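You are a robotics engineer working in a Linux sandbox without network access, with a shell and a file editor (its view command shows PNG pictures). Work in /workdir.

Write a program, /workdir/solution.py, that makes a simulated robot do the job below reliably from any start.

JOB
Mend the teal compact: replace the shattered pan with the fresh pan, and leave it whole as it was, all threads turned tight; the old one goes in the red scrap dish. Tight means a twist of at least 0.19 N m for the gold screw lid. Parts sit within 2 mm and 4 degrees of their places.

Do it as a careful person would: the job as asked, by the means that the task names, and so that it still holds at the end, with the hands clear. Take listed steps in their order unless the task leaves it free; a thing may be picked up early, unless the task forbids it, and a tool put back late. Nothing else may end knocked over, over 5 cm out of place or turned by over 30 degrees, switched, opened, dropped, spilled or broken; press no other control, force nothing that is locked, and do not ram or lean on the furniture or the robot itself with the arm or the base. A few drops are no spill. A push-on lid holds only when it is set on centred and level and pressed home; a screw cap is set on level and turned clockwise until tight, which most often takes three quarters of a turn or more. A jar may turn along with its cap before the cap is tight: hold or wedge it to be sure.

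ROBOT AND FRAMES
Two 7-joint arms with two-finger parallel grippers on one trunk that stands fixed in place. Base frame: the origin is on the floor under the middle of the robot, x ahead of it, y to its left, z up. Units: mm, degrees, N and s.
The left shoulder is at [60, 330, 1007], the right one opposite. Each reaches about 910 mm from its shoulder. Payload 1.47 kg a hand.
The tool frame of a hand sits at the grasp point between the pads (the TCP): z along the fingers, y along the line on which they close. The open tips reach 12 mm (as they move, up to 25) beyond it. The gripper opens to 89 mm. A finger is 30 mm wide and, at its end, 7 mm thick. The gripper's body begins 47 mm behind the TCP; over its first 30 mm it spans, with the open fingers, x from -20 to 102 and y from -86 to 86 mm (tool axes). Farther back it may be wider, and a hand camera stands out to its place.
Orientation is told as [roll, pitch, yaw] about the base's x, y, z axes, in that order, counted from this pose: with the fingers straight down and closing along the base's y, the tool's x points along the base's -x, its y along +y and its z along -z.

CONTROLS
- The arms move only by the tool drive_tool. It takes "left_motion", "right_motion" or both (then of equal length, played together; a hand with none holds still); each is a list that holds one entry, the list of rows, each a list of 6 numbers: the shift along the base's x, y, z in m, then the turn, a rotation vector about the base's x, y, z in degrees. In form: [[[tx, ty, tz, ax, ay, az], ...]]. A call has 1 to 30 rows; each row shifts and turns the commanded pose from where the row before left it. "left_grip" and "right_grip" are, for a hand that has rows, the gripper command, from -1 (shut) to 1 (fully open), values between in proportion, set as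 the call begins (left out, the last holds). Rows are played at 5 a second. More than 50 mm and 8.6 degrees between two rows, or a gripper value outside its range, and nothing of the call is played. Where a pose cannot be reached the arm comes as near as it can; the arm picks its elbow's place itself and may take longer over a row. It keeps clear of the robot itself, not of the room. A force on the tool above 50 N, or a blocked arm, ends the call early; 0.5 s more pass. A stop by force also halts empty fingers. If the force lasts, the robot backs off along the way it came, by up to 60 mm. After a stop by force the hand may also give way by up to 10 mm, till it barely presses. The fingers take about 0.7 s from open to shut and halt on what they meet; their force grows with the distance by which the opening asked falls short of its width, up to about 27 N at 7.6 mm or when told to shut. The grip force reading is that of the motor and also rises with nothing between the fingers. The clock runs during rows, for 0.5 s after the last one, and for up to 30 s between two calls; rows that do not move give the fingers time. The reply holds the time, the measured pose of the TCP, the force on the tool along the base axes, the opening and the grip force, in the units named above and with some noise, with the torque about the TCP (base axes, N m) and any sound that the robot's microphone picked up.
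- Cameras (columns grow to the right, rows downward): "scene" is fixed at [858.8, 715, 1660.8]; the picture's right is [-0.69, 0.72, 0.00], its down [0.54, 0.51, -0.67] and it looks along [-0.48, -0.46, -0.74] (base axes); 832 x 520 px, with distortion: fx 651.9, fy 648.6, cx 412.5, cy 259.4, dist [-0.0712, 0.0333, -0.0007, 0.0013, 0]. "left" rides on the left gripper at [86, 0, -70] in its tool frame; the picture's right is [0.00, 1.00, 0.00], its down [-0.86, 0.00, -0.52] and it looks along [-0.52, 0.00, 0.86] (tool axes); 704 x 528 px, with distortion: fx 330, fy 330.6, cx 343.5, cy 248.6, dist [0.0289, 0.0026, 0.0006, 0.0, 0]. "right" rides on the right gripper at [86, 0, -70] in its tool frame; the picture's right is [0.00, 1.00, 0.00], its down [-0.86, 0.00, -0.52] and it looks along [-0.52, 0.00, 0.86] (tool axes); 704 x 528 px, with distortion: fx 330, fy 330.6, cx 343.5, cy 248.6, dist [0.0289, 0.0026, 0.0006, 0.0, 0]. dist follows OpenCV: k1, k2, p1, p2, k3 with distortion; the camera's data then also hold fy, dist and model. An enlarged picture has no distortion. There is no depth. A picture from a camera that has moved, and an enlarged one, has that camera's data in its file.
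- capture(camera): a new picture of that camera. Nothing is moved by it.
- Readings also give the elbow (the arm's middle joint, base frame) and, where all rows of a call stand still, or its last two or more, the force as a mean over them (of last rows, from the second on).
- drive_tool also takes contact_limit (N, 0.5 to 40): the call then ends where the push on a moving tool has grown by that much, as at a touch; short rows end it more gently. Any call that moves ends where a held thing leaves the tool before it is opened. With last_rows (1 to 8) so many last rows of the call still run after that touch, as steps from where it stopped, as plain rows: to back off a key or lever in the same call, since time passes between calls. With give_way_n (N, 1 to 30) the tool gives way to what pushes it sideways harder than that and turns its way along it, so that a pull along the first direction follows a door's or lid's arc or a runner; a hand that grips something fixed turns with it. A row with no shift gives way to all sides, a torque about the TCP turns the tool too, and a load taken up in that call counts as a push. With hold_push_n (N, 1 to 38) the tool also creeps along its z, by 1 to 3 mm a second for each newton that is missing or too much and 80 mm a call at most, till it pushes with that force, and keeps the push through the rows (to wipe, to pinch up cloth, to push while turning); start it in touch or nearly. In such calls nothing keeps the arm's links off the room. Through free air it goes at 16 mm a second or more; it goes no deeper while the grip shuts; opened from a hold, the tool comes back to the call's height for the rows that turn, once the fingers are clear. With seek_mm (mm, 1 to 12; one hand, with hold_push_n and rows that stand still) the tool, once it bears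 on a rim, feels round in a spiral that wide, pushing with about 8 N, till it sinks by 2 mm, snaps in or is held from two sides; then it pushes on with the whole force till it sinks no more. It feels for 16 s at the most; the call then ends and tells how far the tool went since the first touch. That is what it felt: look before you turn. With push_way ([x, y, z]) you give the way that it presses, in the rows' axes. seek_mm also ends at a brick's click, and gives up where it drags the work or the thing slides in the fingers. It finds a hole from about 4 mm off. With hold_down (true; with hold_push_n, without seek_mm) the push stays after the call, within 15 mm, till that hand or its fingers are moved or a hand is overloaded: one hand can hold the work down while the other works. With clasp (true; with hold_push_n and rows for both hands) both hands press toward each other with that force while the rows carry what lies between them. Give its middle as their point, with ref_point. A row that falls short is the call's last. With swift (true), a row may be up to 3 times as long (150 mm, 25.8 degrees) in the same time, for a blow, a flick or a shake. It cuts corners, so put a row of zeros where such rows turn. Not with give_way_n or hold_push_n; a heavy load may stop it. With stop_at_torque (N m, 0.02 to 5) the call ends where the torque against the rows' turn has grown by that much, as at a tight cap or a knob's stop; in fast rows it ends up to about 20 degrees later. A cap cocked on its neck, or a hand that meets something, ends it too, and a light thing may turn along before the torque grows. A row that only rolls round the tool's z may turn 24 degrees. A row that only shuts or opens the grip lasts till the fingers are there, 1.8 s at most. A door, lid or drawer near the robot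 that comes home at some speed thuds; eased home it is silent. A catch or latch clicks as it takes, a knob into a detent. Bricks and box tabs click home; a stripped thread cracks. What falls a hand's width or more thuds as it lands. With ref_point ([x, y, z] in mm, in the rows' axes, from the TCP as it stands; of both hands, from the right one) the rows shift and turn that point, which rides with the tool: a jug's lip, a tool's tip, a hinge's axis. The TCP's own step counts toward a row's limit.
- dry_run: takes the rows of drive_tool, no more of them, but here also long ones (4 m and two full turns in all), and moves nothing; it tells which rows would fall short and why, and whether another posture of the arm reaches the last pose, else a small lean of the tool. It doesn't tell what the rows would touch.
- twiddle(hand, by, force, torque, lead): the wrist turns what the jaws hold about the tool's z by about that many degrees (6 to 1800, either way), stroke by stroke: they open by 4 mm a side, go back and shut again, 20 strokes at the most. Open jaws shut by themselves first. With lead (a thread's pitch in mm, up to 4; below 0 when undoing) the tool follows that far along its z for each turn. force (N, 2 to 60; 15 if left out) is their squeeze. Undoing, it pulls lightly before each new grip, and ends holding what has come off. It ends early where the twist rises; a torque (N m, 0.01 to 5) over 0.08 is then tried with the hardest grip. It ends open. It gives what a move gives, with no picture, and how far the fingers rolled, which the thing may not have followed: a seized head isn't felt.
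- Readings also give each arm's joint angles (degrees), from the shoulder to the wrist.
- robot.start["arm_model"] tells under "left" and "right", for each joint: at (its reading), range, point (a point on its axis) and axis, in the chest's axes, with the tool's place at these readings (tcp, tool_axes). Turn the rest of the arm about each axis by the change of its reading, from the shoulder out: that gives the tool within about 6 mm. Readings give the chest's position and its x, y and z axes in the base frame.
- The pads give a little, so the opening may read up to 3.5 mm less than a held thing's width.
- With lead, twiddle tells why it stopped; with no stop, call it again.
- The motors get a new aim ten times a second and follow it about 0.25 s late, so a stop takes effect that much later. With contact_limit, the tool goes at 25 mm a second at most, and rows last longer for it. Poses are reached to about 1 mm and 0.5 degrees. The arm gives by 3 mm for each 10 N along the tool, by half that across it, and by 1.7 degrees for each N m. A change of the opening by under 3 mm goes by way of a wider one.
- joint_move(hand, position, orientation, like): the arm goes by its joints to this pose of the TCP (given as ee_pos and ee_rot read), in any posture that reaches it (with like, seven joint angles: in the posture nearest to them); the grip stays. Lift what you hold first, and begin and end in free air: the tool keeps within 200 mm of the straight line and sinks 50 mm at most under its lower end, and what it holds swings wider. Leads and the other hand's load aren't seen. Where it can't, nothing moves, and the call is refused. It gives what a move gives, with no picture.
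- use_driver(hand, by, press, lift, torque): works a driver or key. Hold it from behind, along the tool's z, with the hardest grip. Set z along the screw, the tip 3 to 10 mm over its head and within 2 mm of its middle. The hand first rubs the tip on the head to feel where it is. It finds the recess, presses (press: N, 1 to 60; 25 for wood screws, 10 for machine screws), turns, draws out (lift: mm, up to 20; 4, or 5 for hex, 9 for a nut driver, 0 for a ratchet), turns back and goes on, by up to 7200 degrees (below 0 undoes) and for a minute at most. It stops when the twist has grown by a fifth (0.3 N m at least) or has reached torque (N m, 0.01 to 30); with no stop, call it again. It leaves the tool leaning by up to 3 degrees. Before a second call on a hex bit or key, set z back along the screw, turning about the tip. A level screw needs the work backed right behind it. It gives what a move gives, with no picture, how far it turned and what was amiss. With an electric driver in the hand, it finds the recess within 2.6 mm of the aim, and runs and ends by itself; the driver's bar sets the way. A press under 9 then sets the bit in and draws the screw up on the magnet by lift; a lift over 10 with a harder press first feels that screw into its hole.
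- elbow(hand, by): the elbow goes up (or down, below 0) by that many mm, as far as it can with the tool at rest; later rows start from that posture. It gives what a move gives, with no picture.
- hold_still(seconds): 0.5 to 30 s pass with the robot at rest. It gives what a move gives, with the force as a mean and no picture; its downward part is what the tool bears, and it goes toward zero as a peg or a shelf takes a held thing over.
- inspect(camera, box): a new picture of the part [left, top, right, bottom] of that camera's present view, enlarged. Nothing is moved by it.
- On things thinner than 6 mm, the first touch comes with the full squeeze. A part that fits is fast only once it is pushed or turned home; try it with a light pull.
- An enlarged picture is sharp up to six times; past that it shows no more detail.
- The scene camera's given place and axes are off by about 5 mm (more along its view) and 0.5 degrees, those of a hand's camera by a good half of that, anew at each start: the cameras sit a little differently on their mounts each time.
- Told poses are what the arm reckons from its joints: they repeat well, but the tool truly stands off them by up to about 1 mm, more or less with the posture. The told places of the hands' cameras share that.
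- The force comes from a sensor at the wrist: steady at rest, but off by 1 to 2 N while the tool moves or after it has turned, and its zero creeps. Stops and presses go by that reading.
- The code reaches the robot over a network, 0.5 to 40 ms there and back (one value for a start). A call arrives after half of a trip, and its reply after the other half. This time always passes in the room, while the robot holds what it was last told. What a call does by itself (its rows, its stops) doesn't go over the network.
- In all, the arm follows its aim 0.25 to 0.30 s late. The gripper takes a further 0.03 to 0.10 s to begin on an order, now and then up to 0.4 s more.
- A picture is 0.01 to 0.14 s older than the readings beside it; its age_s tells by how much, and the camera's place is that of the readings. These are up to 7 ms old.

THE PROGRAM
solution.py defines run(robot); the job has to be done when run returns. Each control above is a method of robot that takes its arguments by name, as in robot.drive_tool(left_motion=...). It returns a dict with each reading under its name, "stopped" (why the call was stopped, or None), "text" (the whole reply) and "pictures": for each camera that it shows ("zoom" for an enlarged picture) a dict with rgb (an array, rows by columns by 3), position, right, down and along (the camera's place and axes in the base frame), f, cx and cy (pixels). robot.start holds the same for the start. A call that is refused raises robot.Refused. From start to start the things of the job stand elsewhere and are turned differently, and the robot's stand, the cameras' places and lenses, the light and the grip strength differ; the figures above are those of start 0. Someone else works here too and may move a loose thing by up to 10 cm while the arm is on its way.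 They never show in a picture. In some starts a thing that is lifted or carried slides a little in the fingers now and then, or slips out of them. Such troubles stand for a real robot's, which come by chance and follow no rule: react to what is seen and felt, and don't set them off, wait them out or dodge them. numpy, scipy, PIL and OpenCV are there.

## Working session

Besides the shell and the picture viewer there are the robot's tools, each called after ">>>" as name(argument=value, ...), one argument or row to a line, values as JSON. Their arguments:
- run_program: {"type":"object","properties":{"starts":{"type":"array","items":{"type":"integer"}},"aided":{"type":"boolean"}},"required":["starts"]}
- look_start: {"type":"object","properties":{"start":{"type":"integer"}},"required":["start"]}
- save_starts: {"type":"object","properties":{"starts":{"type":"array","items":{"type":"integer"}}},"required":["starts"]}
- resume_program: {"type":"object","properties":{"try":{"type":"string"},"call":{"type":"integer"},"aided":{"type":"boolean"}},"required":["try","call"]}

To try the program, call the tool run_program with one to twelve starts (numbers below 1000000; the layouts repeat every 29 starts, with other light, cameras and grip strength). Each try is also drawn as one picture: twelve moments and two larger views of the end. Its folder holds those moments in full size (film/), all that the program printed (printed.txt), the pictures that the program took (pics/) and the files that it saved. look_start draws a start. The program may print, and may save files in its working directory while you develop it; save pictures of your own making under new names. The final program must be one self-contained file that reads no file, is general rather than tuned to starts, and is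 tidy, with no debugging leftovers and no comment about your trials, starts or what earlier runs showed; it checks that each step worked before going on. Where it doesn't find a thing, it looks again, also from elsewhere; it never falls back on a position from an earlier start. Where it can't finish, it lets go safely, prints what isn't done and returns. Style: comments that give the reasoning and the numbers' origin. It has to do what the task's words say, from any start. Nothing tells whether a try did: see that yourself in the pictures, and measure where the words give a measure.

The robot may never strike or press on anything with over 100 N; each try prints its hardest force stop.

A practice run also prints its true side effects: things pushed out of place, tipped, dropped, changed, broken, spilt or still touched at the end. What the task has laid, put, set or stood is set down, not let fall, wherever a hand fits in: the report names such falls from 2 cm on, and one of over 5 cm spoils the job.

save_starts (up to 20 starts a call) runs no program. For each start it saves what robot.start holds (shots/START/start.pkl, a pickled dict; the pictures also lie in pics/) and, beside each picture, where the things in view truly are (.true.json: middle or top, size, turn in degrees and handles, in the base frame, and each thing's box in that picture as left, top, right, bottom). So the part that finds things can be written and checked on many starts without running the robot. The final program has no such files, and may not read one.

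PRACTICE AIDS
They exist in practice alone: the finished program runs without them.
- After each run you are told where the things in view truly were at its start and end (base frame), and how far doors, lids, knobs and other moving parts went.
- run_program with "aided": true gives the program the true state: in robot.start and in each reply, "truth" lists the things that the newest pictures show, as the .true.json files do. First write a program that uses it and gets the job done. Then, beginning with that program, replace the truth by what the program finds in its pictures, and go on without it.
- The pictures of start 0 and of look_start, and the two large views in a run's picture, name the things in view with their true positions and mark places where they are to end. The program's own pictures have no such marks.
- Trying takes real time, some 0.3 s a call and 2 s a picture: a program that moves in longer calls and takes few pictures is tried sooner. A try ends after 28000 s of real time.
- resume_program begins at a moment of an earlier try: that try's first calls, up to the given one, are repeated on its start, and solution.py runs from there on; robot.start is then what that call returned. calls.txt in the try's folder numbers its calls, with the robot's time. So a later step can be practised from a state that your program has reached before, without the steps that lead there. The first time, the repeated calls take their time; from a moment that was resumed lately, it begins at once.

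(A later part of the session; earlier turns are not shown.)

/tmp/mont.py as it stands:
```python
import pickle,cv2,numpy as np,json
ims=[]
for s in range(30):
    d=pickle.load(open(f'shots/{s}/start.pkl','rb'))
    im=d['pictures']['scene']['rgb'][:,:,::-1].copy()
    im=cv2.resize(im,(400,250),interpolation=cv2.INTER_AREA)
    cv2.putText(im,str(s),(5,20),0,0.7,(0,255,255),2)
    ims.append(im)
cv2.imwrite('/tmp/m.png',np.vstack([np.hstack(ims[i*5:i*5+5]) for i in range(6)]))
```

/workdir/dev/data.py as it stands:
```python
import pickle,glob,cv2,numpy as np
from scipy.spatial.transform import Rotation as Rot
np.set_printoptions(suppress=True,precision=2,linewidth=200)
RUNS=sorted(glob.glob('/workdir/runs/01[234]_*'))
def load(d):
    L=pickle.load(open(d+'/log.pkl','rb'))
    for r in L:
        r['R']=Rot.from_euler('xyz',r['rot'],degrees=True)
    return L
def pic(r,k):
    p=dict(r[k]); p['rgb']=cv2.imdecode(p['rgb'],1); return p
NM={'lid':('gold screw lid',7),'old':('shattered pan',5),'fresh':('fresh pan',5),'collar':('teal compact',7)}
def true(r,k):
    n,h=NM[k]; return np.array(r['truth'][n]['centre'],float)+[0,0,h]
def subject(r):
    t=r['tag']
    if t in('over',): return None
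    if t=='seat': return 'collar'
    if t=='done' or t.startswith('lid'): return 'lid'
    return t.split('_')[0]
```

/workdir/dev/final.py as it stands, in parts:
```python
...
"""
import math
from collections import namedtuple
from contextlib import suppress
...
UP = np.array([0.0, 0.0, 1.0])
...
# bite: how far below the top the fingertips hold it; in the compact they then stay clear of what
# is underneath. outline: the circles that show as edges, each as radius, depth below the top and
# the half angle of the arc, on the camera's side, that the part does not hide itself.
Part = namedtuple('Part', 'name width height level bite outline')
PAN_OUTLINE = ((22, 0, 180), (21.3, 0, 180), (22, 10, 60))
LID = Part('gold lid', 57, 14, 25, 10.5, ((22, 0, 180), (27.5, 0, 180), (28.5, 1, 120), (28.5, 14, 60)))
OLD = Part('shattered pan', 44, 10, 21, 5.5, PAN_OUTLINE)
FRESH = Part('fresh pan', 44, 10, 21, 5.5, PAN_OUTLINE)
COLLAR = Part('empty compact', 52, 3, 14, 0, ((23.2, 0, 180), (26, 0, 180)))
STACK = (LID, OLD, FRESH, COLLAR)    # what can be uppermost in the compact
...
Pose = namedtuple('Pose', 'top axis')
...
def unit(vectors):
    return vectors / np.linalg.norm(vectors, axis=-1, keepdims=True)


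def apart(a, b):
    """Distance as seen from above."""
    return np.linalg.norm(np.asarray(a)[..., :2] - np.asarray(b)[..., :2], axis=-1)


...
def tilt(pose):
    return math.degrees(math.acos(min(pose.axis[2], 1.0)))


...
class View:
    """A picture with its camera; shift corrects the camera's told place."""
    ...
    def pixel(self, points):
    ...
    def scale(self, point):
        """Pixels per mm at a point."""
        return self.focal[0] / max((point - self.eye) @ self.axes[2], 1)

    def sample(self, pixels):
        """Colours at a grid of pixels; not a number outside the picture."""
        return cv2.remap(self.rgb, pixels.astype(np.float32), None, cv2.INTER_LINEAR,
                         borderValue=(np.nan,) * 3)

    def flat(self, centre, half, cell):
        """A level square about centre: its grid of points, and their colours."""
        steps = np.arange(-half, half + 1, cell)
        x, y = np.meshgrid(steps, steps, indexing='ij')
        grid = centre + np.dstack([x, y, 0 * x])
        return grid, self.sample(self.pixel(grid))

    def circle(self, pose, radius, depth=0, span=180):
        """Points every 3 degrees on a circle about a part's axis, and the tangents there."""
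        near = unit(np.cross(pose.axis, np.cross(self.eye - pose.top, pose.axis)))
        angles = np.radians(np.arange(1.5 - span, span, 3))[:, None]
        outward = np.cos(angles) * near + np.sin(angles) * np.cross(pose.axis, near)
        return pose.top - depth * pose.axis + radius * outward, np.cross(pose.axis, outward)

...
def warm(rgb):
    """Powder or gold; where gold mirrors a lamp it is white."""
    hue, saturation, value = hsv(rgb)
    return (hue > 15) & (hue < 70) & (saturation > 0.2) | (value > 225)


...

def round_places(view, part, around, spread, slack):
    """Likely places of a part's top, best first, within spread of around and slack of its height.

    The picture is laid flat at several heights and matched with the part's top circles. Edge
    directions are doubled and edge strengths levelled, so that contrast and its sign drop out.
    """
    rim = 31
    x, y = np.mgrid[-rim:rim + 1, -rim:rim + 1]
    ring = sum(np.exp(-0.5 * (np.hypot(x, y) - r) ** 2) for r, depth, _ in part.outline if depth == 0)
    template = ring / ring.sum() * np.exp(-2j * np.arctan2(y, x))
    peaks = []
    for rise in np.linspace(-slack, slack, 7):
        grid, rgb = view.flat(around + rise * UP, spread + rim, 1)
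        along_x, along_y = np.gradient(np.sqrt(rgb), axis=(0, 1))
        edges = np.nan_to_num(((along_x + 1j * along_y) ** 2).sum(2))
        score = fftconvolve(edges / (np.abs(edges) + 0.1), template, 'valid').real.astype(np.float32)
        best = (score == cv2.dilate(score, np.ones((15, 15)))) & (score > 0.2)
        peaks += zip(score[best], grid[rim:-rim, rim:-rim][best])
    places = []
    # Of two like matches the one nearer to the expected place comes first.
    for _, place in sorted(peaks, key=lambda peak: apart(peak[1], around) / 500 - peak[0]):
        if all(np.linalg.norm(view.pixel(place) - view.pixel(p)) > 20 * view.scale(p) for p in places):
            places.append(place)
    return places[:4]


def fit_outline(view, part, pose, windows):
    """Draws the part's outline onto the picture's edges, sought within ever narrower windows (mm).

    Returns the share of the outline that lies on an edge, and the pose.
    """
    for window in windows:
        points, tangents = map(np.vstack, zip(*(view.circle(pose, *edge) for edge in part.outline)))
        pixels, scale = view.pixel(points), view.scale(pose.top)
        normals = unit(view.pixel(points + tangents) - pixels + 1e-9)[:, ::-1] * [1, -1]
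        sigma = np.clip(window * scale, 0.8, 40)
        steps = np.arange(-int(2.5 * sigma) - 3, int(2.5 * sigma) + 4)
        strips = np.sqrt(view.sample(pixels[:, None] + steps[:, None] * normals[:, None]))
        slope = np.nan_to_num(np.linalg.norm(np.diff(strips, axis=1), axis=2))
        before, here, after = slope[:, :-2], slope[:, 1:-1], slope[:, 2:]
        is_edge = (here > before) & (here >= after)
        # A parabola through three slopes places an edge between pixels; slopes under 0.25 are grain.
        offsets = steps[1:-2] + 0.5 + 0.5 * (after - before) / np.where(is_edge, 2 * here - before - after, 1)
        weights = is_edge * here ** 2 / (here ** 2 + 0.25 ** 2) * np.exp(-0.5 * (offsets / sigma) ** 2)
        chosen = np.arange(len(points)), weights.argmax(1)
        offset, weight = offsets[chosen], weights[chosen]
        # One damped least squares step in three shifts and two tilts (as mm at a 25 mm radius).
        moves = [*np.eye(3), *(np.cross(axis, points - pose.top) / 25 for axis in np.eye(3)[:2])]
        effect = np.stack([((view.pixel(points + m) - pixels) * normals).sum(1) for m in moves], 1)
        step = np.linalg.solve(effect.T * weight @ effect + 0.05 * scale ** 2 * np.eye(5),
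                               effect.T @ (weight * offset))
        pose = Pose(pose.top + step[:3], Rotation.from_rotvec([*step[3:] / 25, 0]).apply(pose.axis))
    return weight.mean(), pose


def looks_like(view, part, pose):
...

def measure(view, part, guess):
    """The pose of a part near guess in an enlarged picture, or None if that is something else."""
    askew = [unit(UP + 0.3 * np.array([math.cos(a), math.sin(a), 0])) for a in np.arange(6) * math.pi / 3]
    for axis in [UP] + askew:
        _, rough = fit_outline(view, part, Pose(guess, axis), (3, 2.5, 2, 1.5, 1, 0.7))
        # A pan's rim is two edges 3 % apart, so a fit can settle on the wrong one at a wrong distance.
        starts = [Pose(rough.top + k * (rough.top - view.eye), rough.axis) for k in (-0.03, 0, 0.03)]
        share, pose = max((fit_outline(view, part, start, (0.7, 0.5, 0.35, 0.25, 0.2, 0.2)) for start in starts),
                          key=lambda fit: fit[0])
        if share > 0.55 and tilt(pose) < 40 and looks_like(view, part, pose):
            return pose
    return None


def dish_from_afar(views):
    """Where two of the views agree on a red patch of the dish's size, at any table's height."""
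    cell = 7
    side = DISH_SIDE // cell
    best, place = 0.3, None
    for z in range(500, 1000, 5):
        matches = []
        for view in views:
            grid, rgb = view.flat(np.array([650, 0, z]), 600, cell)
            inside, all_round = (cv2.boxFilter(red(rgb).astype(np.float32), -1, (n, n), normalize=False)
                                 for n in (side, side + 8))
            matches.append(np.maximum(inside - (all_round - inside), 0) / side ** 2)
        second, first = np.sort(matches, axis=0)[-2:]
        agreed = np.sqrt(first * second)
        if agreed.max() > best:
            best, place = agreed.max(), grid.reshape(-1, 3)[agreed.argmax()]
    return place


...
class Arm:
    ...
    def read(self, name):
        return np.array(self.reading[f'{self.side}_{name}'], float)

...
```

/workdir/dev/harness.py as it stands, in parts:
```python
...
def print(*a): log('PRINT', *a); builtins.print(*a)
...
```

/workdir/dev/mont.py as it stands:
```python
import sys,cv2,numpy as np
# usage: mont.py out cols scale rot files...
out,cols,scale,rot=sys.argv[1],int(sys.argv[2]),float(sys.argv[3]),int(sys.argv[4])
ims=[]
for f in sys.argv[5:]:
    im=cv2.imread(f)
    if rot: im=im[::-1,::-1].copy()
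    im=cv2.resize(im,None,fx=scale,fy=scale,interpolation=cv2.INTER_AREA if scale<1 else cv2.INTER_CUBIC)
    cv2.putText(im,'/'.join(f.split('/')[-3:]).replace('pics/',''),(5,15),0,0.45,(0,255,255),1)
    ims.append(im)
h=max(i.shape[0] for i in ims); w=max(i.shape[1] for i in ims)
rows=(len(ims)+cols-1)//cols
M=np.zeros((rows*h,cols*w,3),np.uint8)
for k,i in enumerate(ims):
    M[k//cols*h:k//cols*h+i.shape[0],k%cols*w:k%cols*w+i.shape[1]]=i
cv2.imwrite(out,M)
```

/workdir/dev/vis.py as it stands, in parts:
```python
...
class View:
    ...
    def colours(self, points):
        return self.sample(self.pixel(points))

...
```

```bash
cd /workdir; sed -n 795,950p dev/final.py
```

```text
        # loose compact down in its frame.
        for stroke in range(2):
            if stroke:
                self.regrip(70)
            arm.rise(-1.2)
            if arm.turn(220, 12, thread=PITCH, stop_at_torque=0.8):
                raise Stuck('the lid is locked')
        before = arm.aim
        self.lift()
        # A compact that has come along shows its teal body where the near side of the collar should be.
        view = arm.zoom(arm.picture(), self.in_compact(COLLAR))
        if teal(view.band(Pose(self.in_compact(COLLAR), UP), [24, 24.5, 25], span=30)).mean() > 0.5:
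            arm.feel_down(before[2] - 3)
            self.let_go()
            raise Mishap('the lid is still on its thread')

    def screw_down(self):
        """Turns the lid, set on the collar, clockwise till it is tight; returns the twist reached.

        The twist grows by about 0.01 N m a degree at the end, so the strokes stop early, at 0.1, and
        the rest is done in small steps. Three turns are plenty wherever the thread starts.
        """
        arm = self.arm
        for stroke in range(5):
            if stroke:
                self.regrip(300)
            arm.rise(-1.5)                             # 5 N, or the thread would draw the compact up
            if arm.turn(-210, 7, self.compact, PITCH, stop_at_torque=0.1):
                arm.rise(-1)
                while arm.yaw > arm.yaw_at(self.compact, 55):
                    arm.turn(-2, 2, self.compact)
                    if arm.read('torque')[2] > TIGHT:
                        return arm.read('torque')[2]
        return 0.0

    # ---- the steps, each with its check

    def take_lid(self):
        """Gets the lid into a hand. Tells whether that hand stands upright and reaches the compact."""
        lid = self.seen[LID]
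        if apart(lid.top, self.compact) < 3 and lid.top[2] < self.in_compact(LID)[2] + 5:
            self.unscrew()
            return True
        return self.pick_up(LID, self.in_compact(LID), 0)

    def lay_lid_aside(self):
        self.take_lid()
        self.lay_aside()

    def lid_is_aside(self, pose):
        return all(apart(pose.top, top) > radius + LID.width / 2 for top, radius in self.obstacles(LID))

    def scrap_old_pan(self):
        self.search_dish()
        floor = at_height(self.dish, self.board + DISH_FLOOR)
        if not self.pick_up(OLD, floor, 8):
            return self.lay_aside()
        self.stop_short_of(floor)
        if red(self.arm.picture().band(Pose(floor, UP), range(10, 40, 3))).mean() < 0.85:
            raise Mishap('the dish is not where it was')
        self.set_down(floor)
        self.let_go()

    def is_in_dish(self, pose):
        """In the dish, the pan lies low and has red all round it."""
        return (pose.top[2] < self.board + DISH_FLOOR + OLD.height + 5
                and red(self.arm.close_up.band(pose, [24, 25, 26])).mean() > 0.75)

    def seat_fresh_pan(self):
        seat = self.in_compact(FRESH) - FRESH.height * UP
        if not self.pick_up(FRESH, seat, 6):
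            return self.lay_aside()
        self.sight_compact(COLLAR)
        self.set_down(at_height(self.compact, seat[2]), most_tilt=4)
        self.let_go()

    def pan_is_seated(self, pose):
        """With one side on the collar it would be 1.5 mm too high and tilted by 4 degrees."""
        return (abs(pose.top[2] - self.in_compact(FRESH)[2]) < 1.4 and tilt(pose) < 2.5
                and apart(pose.top, self.compact) < 4)

    def close_compact(self):
        if not self.take_lid():
            return self.lay_aside()
        self.sight_compact(FRESH)
        # Not yet threaded, the lid stands one pitch higher than when tight.
        self.set_down(self.in_compact(LID) + (PITCH - LID.height) * UP, self.arm.yaw_at(self.compact, 300), 3)
        self.twist = self.screw_down()
        self.let_go()

    def lid_is_home(self, pose):
        """A cocked lid goes tight too, but stays high or askew."""
        return (self.twist > TIGHT and abs(pose.top[2] - self.in_compact(LID)[2]) < PITCH * 0.6
                and apart(pose.top, self.compact) < 4 and tilt(pose) < 2.5)

    def put_down_here(self):
        """The last resort for a part in hand: straight down to a touch, so that it does not fall."""
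        with suppress(Mishap):
            self.arm.feel_down(self.board, step=2)
        self.let_go()

    def recover(self):
        """After a mishap, a part that is still in hand goes to a free spot."""
        try:
            if self.arm.held:
                self.lift()
                self.lay_aside()
        except Mishap:
            if self.arm.held:
                self.put_down_here()

    def carry_out(self, task, part, act, worked):
        for self.attempt in range(TRIES):
            try:
                act()
            except Mishap as mishap:
                print(f'While trying to {task}: {mishap}.')
                self.recover()
            if worked(self.locate(part, self.plan_look)):
                return self.to_do.remove(task)
        raise Stuck(f'{TRIES} attempts to {task} failed')

    def do(self):
        self.survey()
        for step in self.steps:
            self.carry_out(*step)
        # The dish has been out of sight for a while, and someone else works here too.
        self.overlook(self.dish)
        pose = self.arm.look(OLD, self.seen[OLD].top, 110)
        if not (pose and self.is_in_dish(pose) or self.is_in_dish(self.locate(OLD, self.plan_look))):
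            self.to_do.append(self.steps[1][0])
            self.carry_out(*self.steps[1])

    def stand_back(self):
        """Leaves nothing in the fingers and takes the hand away."""
        if self.arm:
            if self.arm.held:
                self.put_down_here()
            self.arm.withdraw()


def run(robot):
    job = Job(robot)
    try:
        job.do()
    except (Stuck, Mishap, robot.Refused) as trouble:
        print(f'Stopped: {trouble}. Not done: {"; ".join(job.to_do)}.')
    try:
        job.stand_back()
    except (Mishap, robot.Refused) as trouble:
        print(f'Not done: taking the hand clear ({trouble}).')
```

```bash
cd /workdir; grep -n "LOOK\|PRINT" runs/015_start2/log.txt | cut -c1-170; ls runs/015_start2/pics | grep png | tr '\n' ' '; cat runs/015_start2/pics/065_zoom.json
```

```text
4:  LOOK r gold lid [626.9 -46.3 787.3] tilt 0.4 err [-1.1  3.7 -5.7] q 0.82 fits 1 mount [0. 0. 0.]
6:  LOOK r gold lid [626.7 -54.5 787.1] tilt 0.2 err [-1.3 -4.5 -5.9] q 0.77 fits 1 mount [0. 0. 0.]
8:  LOOK r gold lid [624.4 -48.2 787.3] tilt 0.3 err [-3.6  1.8 -5.7] q 0.84 fits 1 mount [0. 0. 0.]
10:  LOOK r gold lid [629.1 -46.1 787.1] tilt 0.4 err [ 1.1  3.9 -5.9] q 0.84 fits 1 mount [0. 0. 0.]
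16:  LOOK r fresh pan [628.6  65.6 786.1] tilt 0.9 err [0.6 0.6 1.1] q 0.90 fits 8 mount [ 3.   3.1 -5.6]
18:  LOOK r gold lid [627.8 -49.7 793.2] tilt 0.4 err [-0.2  0.3  0.2] q 0.80 fits 1 mount [ 3.   3.1 -5.6]
36:  LOOK r gold lid [565.1  15.  808.8] tilt 0.2 err [ 0.1 -0.   0.8] q 0.81 fits 1 mount [ 3.   3.1 -5.6]
44:  LOOK r gold lid [563.9  15.4 781.6] tilt 0.3 err [-0.1  0.4 -0.4] q 0.85 fits 1 mount [ 3.   3.1 -5.6]
47:  LOOK r shattered pan [633.1 -48.2 792.6] tilt 9.0 err [5.1 1.8 3.6] q 0.56 fits 2 mount [ 3.   3.1 -5.6]
49:  LOOK r shattered pan [627.  -51.2 787.5] tilt 1.2 err [-1.  -1.2 -1.5] q 0.64 fits 1 mount [ 3.   3.1 -5.6]
51:  LOOK r shattered pan [626.9 -50.7 787.2] tilt 1.5 err [-1.1 -0.7 -1.8] q 0.68 fits 1 mount [ 3.   3.1 -5.6]
57:PRINT While trying to put the shattered pan in the red dish: the shattered pan left the fingers.
59:  LOOK r shattered pan [ 589.1 -151.6  782.5] tilt 0.6 err [ 0.1 -0.6  0.5] q 0.82 fits 1 mount [ 3.   3.1 -5.6]
61:  LOOK r shattered pan [ 589.  -151.7  782.5] tilt 0.5 err [ 0.  -0.7  0.5] q 0.79 fits 1 mount [ 3.   3.1 -5.6]
63:  LOOK r fresh pan [628.3  64.6 785.6] tilt 0.3 err [ 0.3 -0.4  0.6] q 0.89 fits 1 mount [ 3.   3.1 -5.6]
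69:  LOOK r empty compact [628.2 -51.1 781.9] tilt 0.3 err [ 0.2 -0.1 -0.1] q 0.85 fits 1 mount [ 3.   3.1 -5.6]
73:  LOOK r fresh pan [626.5 -47.  803.1] tilt 0.4 err [0.5 0.  0.1] q 0.77 fits 1 mount [ 3.   3.1 -5.6]
78:PRINT While trying to set the fresh pan into the compact: the fresh pan did not come to rest at the expected height.
82:  LOOK r fresh pan None err None q 0.43 fits 28 mount [ 3.   3.1 -5.6]
84:  LOOK r fresh pan [579.  -66.7 785. ] tilt 2.4 err [0.  0.3 1. ] q 0.65 fits 1 mount [ 3.   3.1 -5.6]
86:  LOOK r fresh pan None err None q 0.47 fits 28 mount [ 3.   3.1 -5.6]
88:  LOOK r fresh pan [578.7 -66.7 772.7] tilt 5.4 err [ -0.3   0.3 -11.3] q 0.59 fits 1 mount [ 3.   3.1 -5.6]
90:  LOOK r fresh pan None err None q 0.49 fits 28 mount [ 3.   3.1 -5.6]
92:  LOOK r fresh pan [578.7 -66.5 772.8] tilt 5.1 err [ -0.3   0.5 -11.2] q 0.58 fits 1 mount [ 3.   3.1 -5.6]
94:  LOOK r fresh pan None err None q 0.50 fits 28 mount [ 3.   3.1 -5.6]
96:  LOOK r fresh pan [578.6 -66.6 772.2] tilt 3.6 err [ -0.4   0.4 -11.8] q 0.59 fits 1 mount [ 3.   3.1 -5.6]
98:  LOOK r fresh pan None err None q 0.49 fits 28 mount [ 3.   3.1 -5.6]
100:  LOOK r fresh pan [578.6 -66.4 772.4] tilt 3.2 err [ -0.4   0.6 -11.6] q 0.59 fits 1 mount [ 3.   3.1 -5.6]
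102:  LOOK r fresh pan [577.9 -67.4 784.6] tilt 17.1 err [-1.1 -0.4  0.6] q 0.87 fits 19 mount [ 3.   3.1 -5.6]
103:PRINT Stopped: the fresh pan cannot be seen from close by. Not done: set the fresh pan into the compact; screw the gold lid on tight.
000_left.png 000_right.png 000_scene.png 006_right.png 007_zoom.png 009_right.png 010_zoom.png 013_right.png 014_zoom.png 016_right.png 017_zoom.png 023_right.png 025_right.png 026_zoom.png 028_zoom.png 030_right.png 031_zoom.png 048_right.png 049_zoom.png 051_right.png 053_right.png 054_zoom.png 064_right.png 065_zoom.png 067_right.png 070_right.png 071_zoom.png 073_right.png 074_zoom.png 076_right.png 077_zoom.png 086_right.png 087_zoom.png 089_right.png 090_zoom.png 092_right.png 093_zoom.png 100_right.png 101_zoom.png 104_right.png 105_zoom.png 114_right.png 115_zoom.png 116_zoom.png 117_zoom.png 118_zoom.png 121_right.png 122_zoom.png 124_right.png 125_zoom.png 126_zoom.png 127_zoom.png 128_zoom.png 131_right.png 132_zoom.png 134_right.png 135_zoom.png 136_zoom.png 137_zoom.png 138_zoom.png 140_right.png 141_zoom.png 144_right.png 145_zoom.png 146_zoom.png 147_zoom.png 148_zoom.png 150_right.png 151_zoom.png 154_right.png 155_zoom.png 156_zoom.png 157_zoom.png 158_zoom.png 160_right.png 161_zoom.png 163_right.png 164_zoom.png 165_zoom.png 166_zoom.png {"position": [502.0, 75.3, 892.6], "right": [0.6923, 0.7217, -0.0001], "down": [0.6181, -0.5927, 0.5165], "along": [0.3726, -0.3576, -0.8563], "f": 853.8, "cx": 373.6, "cy": 174.4, "age_s": 0.084}
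```

```bash
cd /workdir; P=runs/015_start2/pics; python3 dev/mont.py /tmp/m.png 3 0.65 0 $P/070_right.png $P/071_zoom.png $P/074_zoom.png $P/077_zoom.png $P/114_right.png $P/115_zoom.png $P/122_zoom.png $P/125_zoom.png $P/164_zoom.png
```

```text
(no output)
```

View /tmp/m.png

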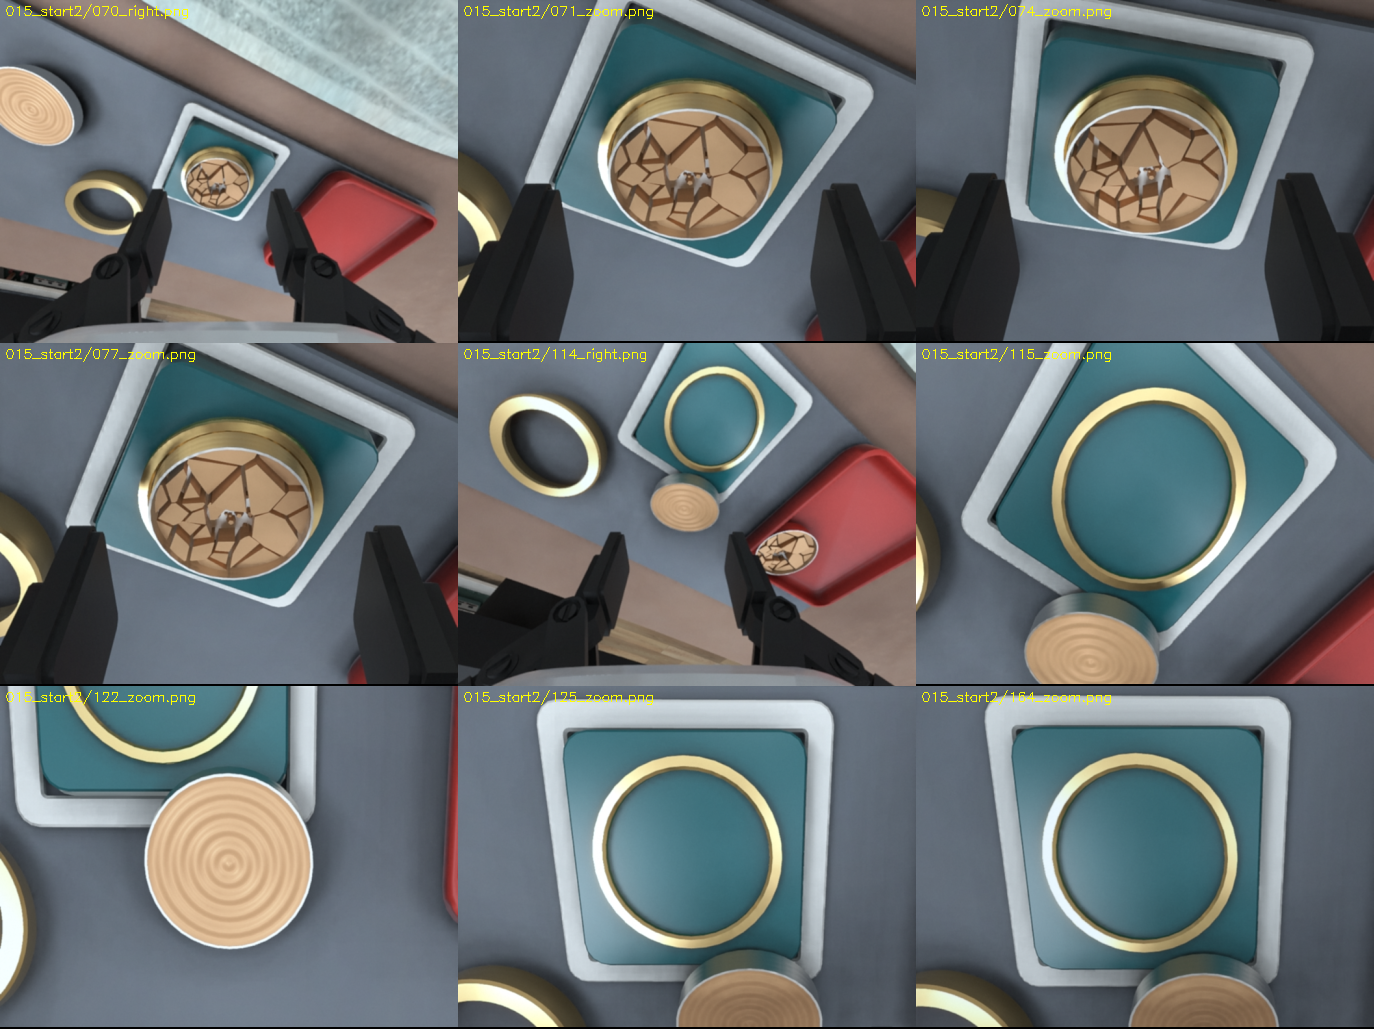

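```bash
cd /workdir; sed -n '52,58p;64,81p' runs/015_start2/log.txt | cut -c1-330; cat dev/t6.py | head -60; python3 - <<'E'
import sys; sys.path.insert(0,'dev')
from data import *
L=load(RUNS[3])
for r in L: print(r['tag'], r['side'] if 'side' in r else '', list(r.keys()) if r is L[0] else '', r['pos'] if 'pos' in r else '')
E
```

```text
66 r scrap_old_pan/pick_up/close_in 82.0 [626.9, -51.0, 829.6] [-0.1, 0.1, -154.1] F [0.2, -0.1, -0.2] T 0.0 gap 57.9  
67 r pick_up/close_in/feel_down 84.4 [626.9, -50.6, 805.0] [-0.1, 0.0, -154.1] F [-0.4, 0.1, 0.0] T 0.0 gap 57.9  
68 r close_in/grip/set_gap 86.1 [627.4, -50.7, 805.8] [-0.1, 0.2, -154.0] F [0.1, 0.3, -0.1] T 0.0 gap 43.5 ['shatt [628.0, -51.0, 784.0] y-90.0 t0'] 
69 r pick_up/lift/rise 87.3 [627.1, -51.5, 822.6] [-0.1, 0.2, -154.1] F [0.0, -0.3, -0.2] T -0.01 gap 43.5 ['shatt [628.0, -51.0, 801.0] y-90.0 t0', 'teal [628.0, -51.0, 775.0] y-90.0 t0'] 
70 r scrap_old_pan/stop_short_of/carry 89.4 [582.6, -160.2, 822.3] [0.1, 0.1, -154.2] F [0.5, -1.1, -0.1] T -0.01 gap 0.0 ['shatt [589.0, -151.0, 777.0] y-90.0 t0'] stopped in row 8 (right hand): the held thing left the tool; the commanded pose is now the measured one
PRINT While trying to put the shattered pan in the red dish: the shattered pan left the fingers.
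71 r locate/hover 90.7 [581.7, -158.0, 823.7] [0.1, 0.1, -154.1] F [-0.4, 0.1, -0.3] T 0.0 gap 58.2  
80 r seat_fresh_pan/pick_up/close_in 95.2 [627.9, 67.2, 828.3] [-0.2, 0.0, -145.0] F [0.1, -0.4, 0.0] T 0.0 gap 58.2  
81 r pick_up/close_in/feel_down 97.6 [627.3, 67.6, 803.8] [-0.2, -0.1, -145.0] F [-0.1, -0.1, -0.2] T 0.01 gap 58.2  
82 r close_in/grip/set_gap 99.1 [627.3, 67.6, 804.0] [-0.1, 0.0, -145.0] F [-0.1, 0.0, 0.2] T 0.0 gap 44.2 ['fresh [627.0, 67.0, 780.0] y-90.0 t1'] 
83 r pick_up/lift/rise 100.5 [627.6, 66.9, 822.9] [-0.1, 0.0, -145.0] F [0.0, 0.0, -0.1] T -0.01 gap 44.2 ['fresh [627.0, 66.0, 799.0] y-90.0 t1'] 
84 r sight_compact/stop_short_of/carry 102.6 [577.6, -81.2, 822.0] [-0.1, 0.0, -144.9] F [0.2, -0.1, -0.1] T -0.01 gap 43.5 ['fresh [577.0, -82.0, 798.0] y-85.0 t0'] 
  LOOK r empty compact [628.2 -51.1 781.9] tilt 0.3 err [ 0.2 -0.1 -0.1] q 0.85 fits 1 mount [ 3.   3.1 -5.6]
87 r seat_fresh_pan/set_down/carry 104.2 [627.1, -45.4, 822.6] [-0.1, 0.0, -145.0] F [0.0, -0.1, 0.6] T 0.0 gap 43.5 ['fresh [626.0, -46.0, 799.0] y-85.0 t0'] 
88 capture ['fresh [626.0, -46.0, 798.0] y-85.0 t0']
89 inspect ['fresh [626.0, -47.0, 798.0] y-85.0 t0']
  LOOK r fresh pan [626.5 -47.  803.1] tilt 0.4 err [0.5 0.  0.1] q 0.77 fits 1 mount [ 3.   3.1 -5.6]
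90 r seat_fresh_pan/set_down 105.1 [628.7, -47.3, 821.6] [-0.1, -0.1, -145.0] F [0.1, -0.3, -0.2] T 0.01 gap 43.5 ['fresh [628.0, -48.0, 798.0] y-85.0 t0'] 
91 r seat_fresh_pan/set_down/feel_down 106.3 [628.7, -47.2, 813.1] [-0.1, -0.1, -145.0] F [0.0, -0.1, -0.2] T -0.01 gap 43.5 ['fresh [628.0, -48.0, 789.0] y-85.0 t0'] 
92 r seat_fresh_pan/set_down/feel_down 107.6 [628.8, -47.0, 810.8] [-0.1, 0.0, -145.0] F [0.3, -0.1, 0.2] T 0.0 gap 43.5 ['fresh [628.0, -48.0, 787.0] y-85.0 t0'] stopped in row 4 (right hand): the force on the tool changed by as much as was asked; the commanded pose now lies on the row's line, as far along as t
93 r seat_fresh_pan/set_down/feel_down 108.8 [629.0, -46.8, 810.8] [-0.1, 0.0, -145.0] F [0.1, 0.1, 0.2] T 0.0 gap 43.5 ['teal [628.0, -50.0, 775.0] y-90.0 t0'] stopped in row 4 (right hand): the force on the tool changed by as much as was asked; the commanded pose now lies on the row's line, as far along as t
PRINT While trying to set the fresh pan into the compact: the fresh pan did not come to rest at the expected height.
94 r recover/lift/rise 110.0 [628.6, -46.9, 823.4] [-0.1, 0.0, -145.0] F [-0.2, 0.2, -0.3] T 0.0 gap 43.5 ['fresh [628.0, -48.0, 799.0] y-85.0 t0', 'teal [628.0, -51.0, 775.0] y-90.0 t0'] 
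95 r lay_aside/stop_short_of/carry 111.6 [561.0, -73.5, 823.1] [-0.1, -0.1, -145.1] F [-1.0, -0.4, -0.9] T 0.0 gap 0.0 ['fresh [579.0, -67.0, 779.0] y-82.0 t17'] stopped in row 6 (right hand): the held thing left the tool; the commanded pose is now the measured one
96 r locate/hover 112.9 [562.5, -72.2, 824.9] [0.0, 0.1, -145.0] F [-0.1, -0.1, -0.1] T 0.0 gap 58.2  
import sys,time; sys.path.insert(0,'/workdir/dev')
import pickle,json,numpy as np
from final import *
np.set_printoptions(suppress=True,precision=1)
for n in range(35):
    S=pickle.load(open(f'/workdir/shots/{n}/start.pkl','rb'))
    T={}
    for c in('scene','left','right'):
        T.update({t['name']:t for t in json.load(open(f'/workdir/shots/{n}/pics/000_{c}.true.json'))['things']})
    t=time.time(); p=dish_from_afar([View(x) for x in S['pictures'].values()])
    print(n,None if p is None else p-(np.array(T['teal compact']['centre'])+[-12,-125,1] if 'teal compact' in T else T['red scrap dish']['centre']),round(time.time()-t,1),end=' | ')
over left ['tag', 'side', 'pos', 'rot', 'gap', 'truth', 'wide', 'R'] [568.3  50.7 960.8]
lid_on left  [627.7  49.9 839.2]
lid_on left  [627.5  49.7 840.2]
lid_on_grip left  [627.9  50.1 804.1]
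lid_held left  [627.8  50.7 823.7]
lid_park left  [542.4  50.7 824.5]
lid_park_left left  [542.4  50.2 827.8]
old left  [628.4  51.4 842.4]
old_grip left  [627.8  51.2 807.2]
old_held left  [628.4  50.9 824.6]
old_put left  [616.2 -73.4 824.2]
old_put_left left  [616.  -73.8 835.5]
seat left  [627.6  50.8 840.4]
fresh left  [627.9 165.1 839. ]
fresh_grip left  [627.6 165.5 803.6]
fresh_held left  [627.1 165.7 825.1]
fresh_put left  [628.7  51.  825.5]
fresh_put_left left  [627.7  50.3 842.6]
lid left  [543.7  51.8 827.9]
lid_grip left  [543.5  51.6 792.1]
lid_held left  [543.7  51.9 824.4]
lid_over left  [628.6  51.5 823.9]
lid_set left  [628.3  51.8 805.5]
done left  [628.2  50.  837.1]
```

```bash
cd /workdir; cat > dev/t7.py <<'E'
import sys,time,json,glob; sys.path.insert(0,'/workdir/dev')
import numpy as np, cv2
from final import *
np.set_printoptions(suppress=True,precision=1)
def load(path,mount):
    j=json.load(open(path[:-4]+'.json')); j['rgb']=cv2.imread(path)[:,:,::-1]
    r,d,a=(np.array(j[k]) for k in('right','down','along'))
    x=-0.856*d-0.517*a; z=-0.517*d+0.856*a
    return View(j,np.array([x,r,z]).T@mount)
P='/workdir/runs/015_start2/pics/'; M=np.array([3,3.1,-5.6])
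if __name__=='__main__':
  for w,z in((70,71),(73,74),(76,77)):
    W=load(P+'%03d_right.png'%w,M); Z=load(P+'%03d_zoom.png'%z,M)
    t=np.array([628,-50,789.])
    g=round_places(W,OLD,t,110,12); print('guess',g[0]-t)
    for win in((0.7,0.5,0.35,0.25,0.2,0.2),(1.5,1,0.7,0.5,0.35,0.25,0.2,0.2)):
        q,p=fit_outline(Z,OLD,Pose(t,UP),win); print(' from truth',round(q,2),p.top-t,round(tilt(p),1))
        q,p=fit_outline(Z,OLD,Pose(g[0],UP),win); print(' from guess',round(q,2),p.top-t,round(tilt(p),1))
E
python3 dev/t7.py; cat dev/t5.py | head -50
```

```text
guess [4. 2. 4.]
 from truth 0.71 [-1.1 -0.9 -1.7] 1.5
 from guess 0.53 [4.4 2.5 5.5] 3.7
 from truth 0.7 [-1.1 -0.9 -1.6] 1.5
 from guess 0.55 [4.3 2.4 5.8] 3.9
guess [5. 0. 4.]
 from truth 0.68 [-1.2 -0.4 -1.7] 1.3
 from guess 0.4 [ 5.  -0.   3.7] 2.5
 from truth 0.68 [-1.1 -0.5 -1.6] 1.4
 from guess 0.49 [ 5.3 -0.3  4.4] 3.5
guess [1. 0. 0.]
 from truth 0.7 [-1.  -0.7 -1.5] 1.4
 from guess 0.69 [ 0.5 -0.5  0.3] 0.3
 from truth 0.7 [-0.9 -0.7 -1.5] 1.4
 from guess 0.8 [ 0.4 -0.5  0.3] 0.3
import sys; sys.path.insert(0,'/workdir/dev')
from data import *; from vis import *
import collections
CAL=pickle.load(open('/tmp/cal.pkl','rb'))
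S=collections.defaultdict(list); FP=[]
for d in RUNS[::2]:
    for i,r in enumerate(load(d)):
        c=CAL[d,r['side']]; v=View(pic(r,'wide'),-(r['R'].apply(c[:3])+[c[3],c[4],0]))
        for k in NM:
            T=true(r,k); own=subject(r)==k
            held=own and T[2]>800
            f=detect(v,k,r['pos'],130,np.arange(770,797,5) if not held else np.arange(790,830,5))
            if f is None: S[k,r['tag']].append((np.nan,)*3); continue
            e=np.linalg.norm(f[2]-T)
            if e>8: FP.append((d[-7:],r['tag'],k,round(f[0],2),round(f[1],2),(f[2]-T).round(0).tolist(),[n for n in NM if np.linalg.norm((true(r,n)-f[2])[:2])<15])); S[k,r['tag']].append((np.nan,)*3)
            else: S[k,r['tag']].append((f[0],f[1],e))
for k in NM:
    for (kk,t),x in S.items():
        x=np.array(x); ok=~np.isnan(x[:,0])
        if kk==k and ok.any(): print(k,t,ok.sum(),'/',len(x),'q',x[ok,0].min().round(2),'s',x[ok,1].min().round(2),'e',x[ok,2].max().round(1))
pickle.dump(FP,open('/tmp/fp.pkl','wb'))
G=collections.defaultdict(list)
for f in FP: G[f[2],f[1],tuple(f[6])].append(f[3:5])
for k,x in G.items(): print('FP',k,len(x),np.max(x,0))
```

```bash
cd /workdir; cp dev/final.py dev/final_v1.py; python3 - <<'E'
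import re
s=open('dev/final.py').read()

s=s.replace('''# is underneath. outline: the circles that show as edges, each as radius, depth below the top and
# the half angle of the arc, on the camera's side, that the part does not hide itself.
''','''# is underneath. outline: the circles that show as edges, each as radius, depth below the top, half
# angle of the arc (on the camera's side) that the part does not hide itself, and 1 or -1 where it
# is always brighter outside or inside the edge, as at a pan's thin silver rim.
''')
s=s.replace('''PAN_OUTLINE = ((22, 0, 180), (21.3, 0, 180), (22, 10, 60))
LID = Part('gold lid', 57, 14, 25, 10.5, ((22, 0, 180), (27.5, 0, 180), (28.5, 1, 120), (28.5, 14, 60)))''',
'''PAN_OUTLINE = ((21.3, 0, 180, 1), (22, 0, 180, -1), (22, 10, 60, 0))
LID_OUTLINE = ((22, 0, 180, 0), (27.5, 0, 180, 0), (28.5, 1, 120, 0), (28.5, 14, 60, 0))
LID = Part('gold lid', 57, 14, 25, 10.5, LID_OUTLINE)''')
s=s.replace("((23.2, 0, 180), (26, 0, 180))","((23.2, 0, 180, 0), (26, 0, 180, 0))")

s=s.replace('''    def flat(self, centre, half, cell):
        """A level square about centre: its grid of points, and their colours."""
        steps = np.arange(-half, half + 1, cell)
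        x, y = np.meshgrid(steps, steps, indexing='ij')
        grid = centre + np.dstack([x, y, 0 * x])
        return grid, self.sample(self.pixel(grid))
''','''    def flat(self, centre, half, cell, axis=UP):
        """A square about centre and across axis: its grid of points, and their colours."""
        steps = np.arange(-half, half + 1, cell)
        along_x = unit(np.cross([0, 1, 0], axis))
        grid = centre + steps[:, None, None] * along_x + steps[:, None] * np.cross(axis, along_x)
        return grid, self.sample(self.pixel(grid))
''')
a=s.index('def round_places'); b=s.index('def fit_outline')
s=s[:a]+'''def round_places(view, part, around, spread, slack, axes):
    """Likely poses of a part, best first, within spread of around and slack of its height.

    The picture is laid flat at several heights, across each of the axes, and matched with the
    part's top circles. Edge directions are doubled and edge strengths levelled, so that contrast
    and its sign drop out. A match counts in full only where the part has powder's or gold's colour.
    """
    rim = 31
    x, y = np.mgrid[-rim:rim + 1, -rim:rim + 1]
    radius = np.hypot(x, y)
    ring = sum(np.exp(-0.5 * (radius - r) ** 2) for r, depth, *_ in part.outline if depth == 0)
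    template = ring / ring.sum() * np.exp(-2j * np.arctan2(y, x))
    face = radius < 19 if part in (OLD, FRESH) else abs(radius - 24.6) < 1
    peaks = []
    for axis, rise in itertools.product(axes, np.linspace(-slack, slack, 7)):
        grid, rgb = view.flat(around + rise * UP, spread + rim, 1, axis)
        along_x, along_y = np.gradient(np.sqrt(rgb), axis=(0, 1))
        edges = np.nan_to_num(((along_x + 1j * along_y) ** 2).sum(2))
        score = fftconvolve(edges / (np.abs(edges) + 0.1), template, 'valid').real
        score *= np.clip(fftconvolve(warm(rgb), face / face.sum(), 'valid') / 0.8, 0.3, 1)
        best = (score == cv2.dilate(score, np.ones((15, 15)))) & (score > 0.2)
        peaks += [(s, Pose(top, axis)) for s, top in zip(score[best], grid[rim:-rim, rim:-rim][best])]
    poses = []
    # Of two like matches the one nearer to the expected place comes first.
    for _, pose in sorted(peaks, key=lambda peak: apart(peak[1].top, around) / 500 - peak[0]):
        if all(np.linalg.norm(view.pixel(pose.top) - view.pixel(p.top)) > 20 * view.scale(p.top) for p in poses):
            poses.append(pose)
    return poses[:4]


'''+s[b:]
s=s.replace('''    for window in windows:
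        points, tangents = map(np.vstack, zip(*(view.circle(pose, *edge) for edge in part.outline)))
''','''    signs = np.concatenate([np.full(2 * span // 3, sign) for *_, span, sign in part.outline])
    for window in windows:
        points, tangents = map(np.vstack, zip(*(view.circle(pose, *edge[:3]) for edge in part.outline)))
''')
s=s.replace("[:, ::-1] * [1, -1]\n","[:, ::-1] * [-1, 1]\n")
s=s.replace('''        slope = np.nan_to_num(np.linalg.norm(np.diff(strips, axis=1), axis=2))
''','''        change = np.nan_to_num(np.diff(strips, axis=1))
        slope = np.linalg.norm(change, axis=2) * (change[..., 2] * signs[:, None] >= 0)    # blue tells silver best
''')
s=s.replace("import math\n","import itertools\nimport math\n",1)
open('dev/final.py','w').write(s)
E
cat > /tmp/t.py <<'E'
import sys; sys.path.insert(0,'/workdir/dev')
from t7 import *
for w,z in((70,71),(73,74),(76,77)):
    W=load(P+'%03d_right.png'%w,M); Z=load(P+'%03d_zoom.png'%z,M)
    t=np.array([628,-50,789.])
    g=round_places(W,OLD,t,110,12,[UP]); print('guess',g[0].top-t,len(g))
    for win in((0.7,0.5,0.35,0.25,0.2,0.2),(1.5,1,0.7,0.5,0.35,0.25,0.2,0.2),(3,2,1.5,1,0.7,0.5,0.35,0.25,0.2,0.2)):
        q,p=fit_outline(Z,OLD,Pose(t,UP),win); print(' from truth',round(q,2),p.top-t,round(tilt(p),1),end=' | ')
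        for k in (-.06,-.03,0,.03,.06):
            q,p=fit_outline(Z,OLD,Pose(g[0].top+k*(g[0].top-Z.eye),UP),win); print(round(q,2),(p.top-t)[2].round(1),end='; ')
        print()
E
python3 /tmp/t.py
```

```text
guess [4. 2. 4.] 3
 from truth 0.8 [ 0.4 -0.6  0.3] 0.2 | 0.39 6.8; 0.5 4.3; 0.49 5.0; 0.49 3.6; 0.47 -3.2; 
 from truth 0.8 [ 0.4 -0.6  0.3] 0.2 | 0.5 3.7; 0.5 3.7; 0.49 5.2; 0.64 1.3; 0.8 0.3; 
 from truth 0.8 [ 0.4 -0.6  0.3] 0.2 | 0.51 3.4; 0.51 3.4; 0.5 5.1; 0.8 0.3; 0.8 0.3; 
guess [5. 0. 4.] 2
 from truth 0.8 [ 0.5 -0.5  0.4] 0.3 | 0.5 5.2; 0.53 4.6; 0.45 3.3; 0.45 2.4; 0.45 -1.6; 
 from truth 0.8 [ 0.5 -0.5  0.4] 0.3 | 0.54 4.6; 0.54 4.4; 0.54 3.9; 0.8 0.4; 0.8 0.4; 
 from truth 0.8 [ 0.5 -0.5  0.4] 0.3 | 0.54 4.2; 0.54 4.1; 0.48 5.6; 0.8 0.4; 0.81 0.4; 
guess [1. 0. 0.] 3
 from truth 0.8 [ 0.4 -0.5  0.3] 0.3 | 0.48 3.9; 0.48 2.7; 0.8 0.3; 0.8 0.3; 0.34 -8.0; 
 from truth 0.8 [ 0.4 -0.5  0.3] 0.3 | 0.53 3.6; 0.8 0.3; 0.8 0.3; 0.8 0.3; 0.8 0.3; 
 from truth 0.8 [ 0.4 -0.5  0.3] 0.3 | 0.49 5.3; 0.8 0.3; 0.8 0.3; 0.8 0.3; 0.8 0.3; 
```

```bash
cd /workdir; python3 - <<'E'
s=open('dev/final.py').read()
a=s.index('def measure'); b=s.index('def dish_from_afar')
s=s[:a]+'''def measure(view, part, guess):
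    """The pose of a part near guess in an enlarged picture, or None if that is something else.

    A fit can settle on neighbouring edges at a wrong distance, so it is begun at five distances.
    A right one has about 0.8 of its outline on edges, a wrong one about 0.5.
    """
    share, pose = 0, guess
    for windows in ((3, 2, 1.5, 1, 0.7, 0.5, 0.35, 0.25, 0.2, 0.2), (1.5, 1, 0.7, 0.5, 0.35, 0.25, 0.2, 0.2)):
        starts = [Pose(pose.top + k * (pose.top - view.eye), pose.axis) for k in (-0.06, -0.03, 0, 0.03, 0.06)]
        share, pose = max([(share, pose)] + [fit_outline(view, part, start, windows) for start in starts],
                          key=lambda fit: fit[0])
    return pose if share > 0.6 and tilt(pose) < 45 and looks_like(view, part, pose) else None


'''+s[b:]
open('dev/final.py','w').write(s)
E
cat > dev/t8.py <<'E'
import sys,time; sys.path.insert(0,'/workdir/dev')
from data import *
import final; from final import *
import collections
from multiprocessing import Pool
cv2.setNumThreads(1)
CAL=pickle.load(open('/tmp/cal.pkl','rb'))
PT={'lid':LID,'old':OLD,'fresh':FRESH,'collar':COLLAR}
Q=[]; _f=final.fit_outline
def f(*a):
    r=_f(*a); Q.append(r); return r
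final.fit_outline=f
def rgb(r,k):
    p=pic(r,k); return p
def job(d):
    out=[]; rng=np.random.default_rng(0)
    for i,r in enumerate(load(d)):
        k=subject(r)
        if k is None or 'zoom' not in r or r['tag'].endswith('_grip') or r['tag']=='lid_set': continue
        c=CAL[d,r['side']]; sh=-(r['R'].apply(c[:3])+[c[3],c[4],0])
        W=View(rgb(r,'wide'),sh); Z=View(rgb(r,'zoom'),sh); T=true(r,k)
        g=round_places(W,PT[k],T+rng.uniform(-3,3,3),30,12,[UP])
        near=[j for j,x in enumerate(g) if np.linalg.norm(W.pixel(x.top)-W.pixel(T))<12*W.scale(T)]
        if not near: out.append((d[-7:],r['tag'],-1,0,np.full(3,np.nan),np.nan,False)); continue
        Q.clear(); p=measure(Z,PT[k],g[near[0]]); q,b=max(Q,key=lambda x:x[0])
        out.append((d[-7:],r['tag'],near[0],q,b.top-T,tilt(b),p is not None))
    return out
if __name__=='__main__':
    t=time.time()
    with Pool(2) as P: R=sum(P.map(job,RUNS),[])
    S=collections.defaultdict(list)
    for x in R: S[x[1]].append(x)
    for k,x in S.items():
        e=np.array([y[4] for y in x])
        print(k,len(x),'ok',sum(y[6] for y in x),'rank',max(y[2] for y in x),min(y[2] for y in x),'q',np.round(np.percentile([y[3] for y in x],[0,50]),2),'emax',np.nanmax(abs(e),0).round(1),'tilt',np.nanmax([y[5] for y in x]).round(1))
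    for x in R:
        if not x[6] or abs(x[4]).max()>1.6: print(x)
    print(time.time()-t)
E
grep -n "imencode" dev/aided2.py | head; OMP_NUM_THREADS=1 OPENBLAS_NUM_THREADS=1 python3 dev/t8.py
```

```text
89:            if k in rec: rec[k]=dict(rec[k]); rec[k]['rgb']=cv2.imencode('.png',rec[k]['rgb'])[1]
lid_on 40 ok 40 rank 0 0 q [0.68 0.8 ] emax [0.7 1.1 0.7] tilt 0.7
lid_held 40 ok 40 rank 0 0 q [0.79 0.85] emax [0.9 0.6 0.8] tilt 0.9
lid_park 20 ok 20 rank 0 0 q [0.79 0.85] emax [1.  0.6 0.7] tilt 1.2
lid_park_left 20 ok 20 rank 0 0 q [0.71 0.82] emax [0.8 1.  0.8] tilt 0.6
old 20 ok 17 rank 0 0 q [0.54 0.82] emax [6.7 2.6 5.5] tilt 8.2
old_held 20 ok 20 rank 0 0 q [0.7  0.78] emax [0.9 0.4 0.7] tilt 1.3
old_put 20 ok 20 rank 0 0 q [0.65 0.74] emax [0.8 0.8 0.9] tilt 1.4
old_put_left 20 ok 20 rank 0 0 q [0.68 0.83] emax [0.8 0.8 1.1] tilt 0.9
seat 20 ok 20 rank 0 0 q [0.86 0.9 ] emax [1.3 0.9 1.3] tilt 0.6
fresh 20 ok 20 rank 0 0 q [0.81 0.88] emax [0.5 0.6 0.5] tilt 0.8
fresh_held 20 ok 20 rank 0 0 q [0.64 0.72] emax [0.9 0.7 1. ] tilt 3.0
fresh_put 20 ok 20 rank 0 0 q [0.73 0.77] emax [1.  0.8 0.9] tilt 3.0
fresh_put_left 20 ok 20 rank 0 0 q [0.77 0.82] emax [0.6 0.7 1.2] tilt 0.7
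lid 20 ok 20 rank 0 0 q [0.71 0.83] emax [0.6 0.5 1.2] tilt 0.7
lid_over 20 ok 20 rank 0 0 q [0.78 0.84] emax [0.6 0.7 0.8] tilt 0.6
done 20 ok 20 rank 0 0 q [0.76 0.83] emax [0.4 0.5 0.8] tilt 0.6
('_start1', 'old', 0, np.float64(0.5386095642581422), array([6.66, 2.6 , 5.55]), 7.677416052536999, False)
('start14', 'old', 0, np.float64(0.5376884691031528), array([5.45, 2.03, 4.68]), 8.191805028133762, False)
('start17', 'old', 0, np.float64(0.5657987829782462), array([5.97, 2.58, 4.93]), 7.827117699731172, False)
56.94384217262268
```

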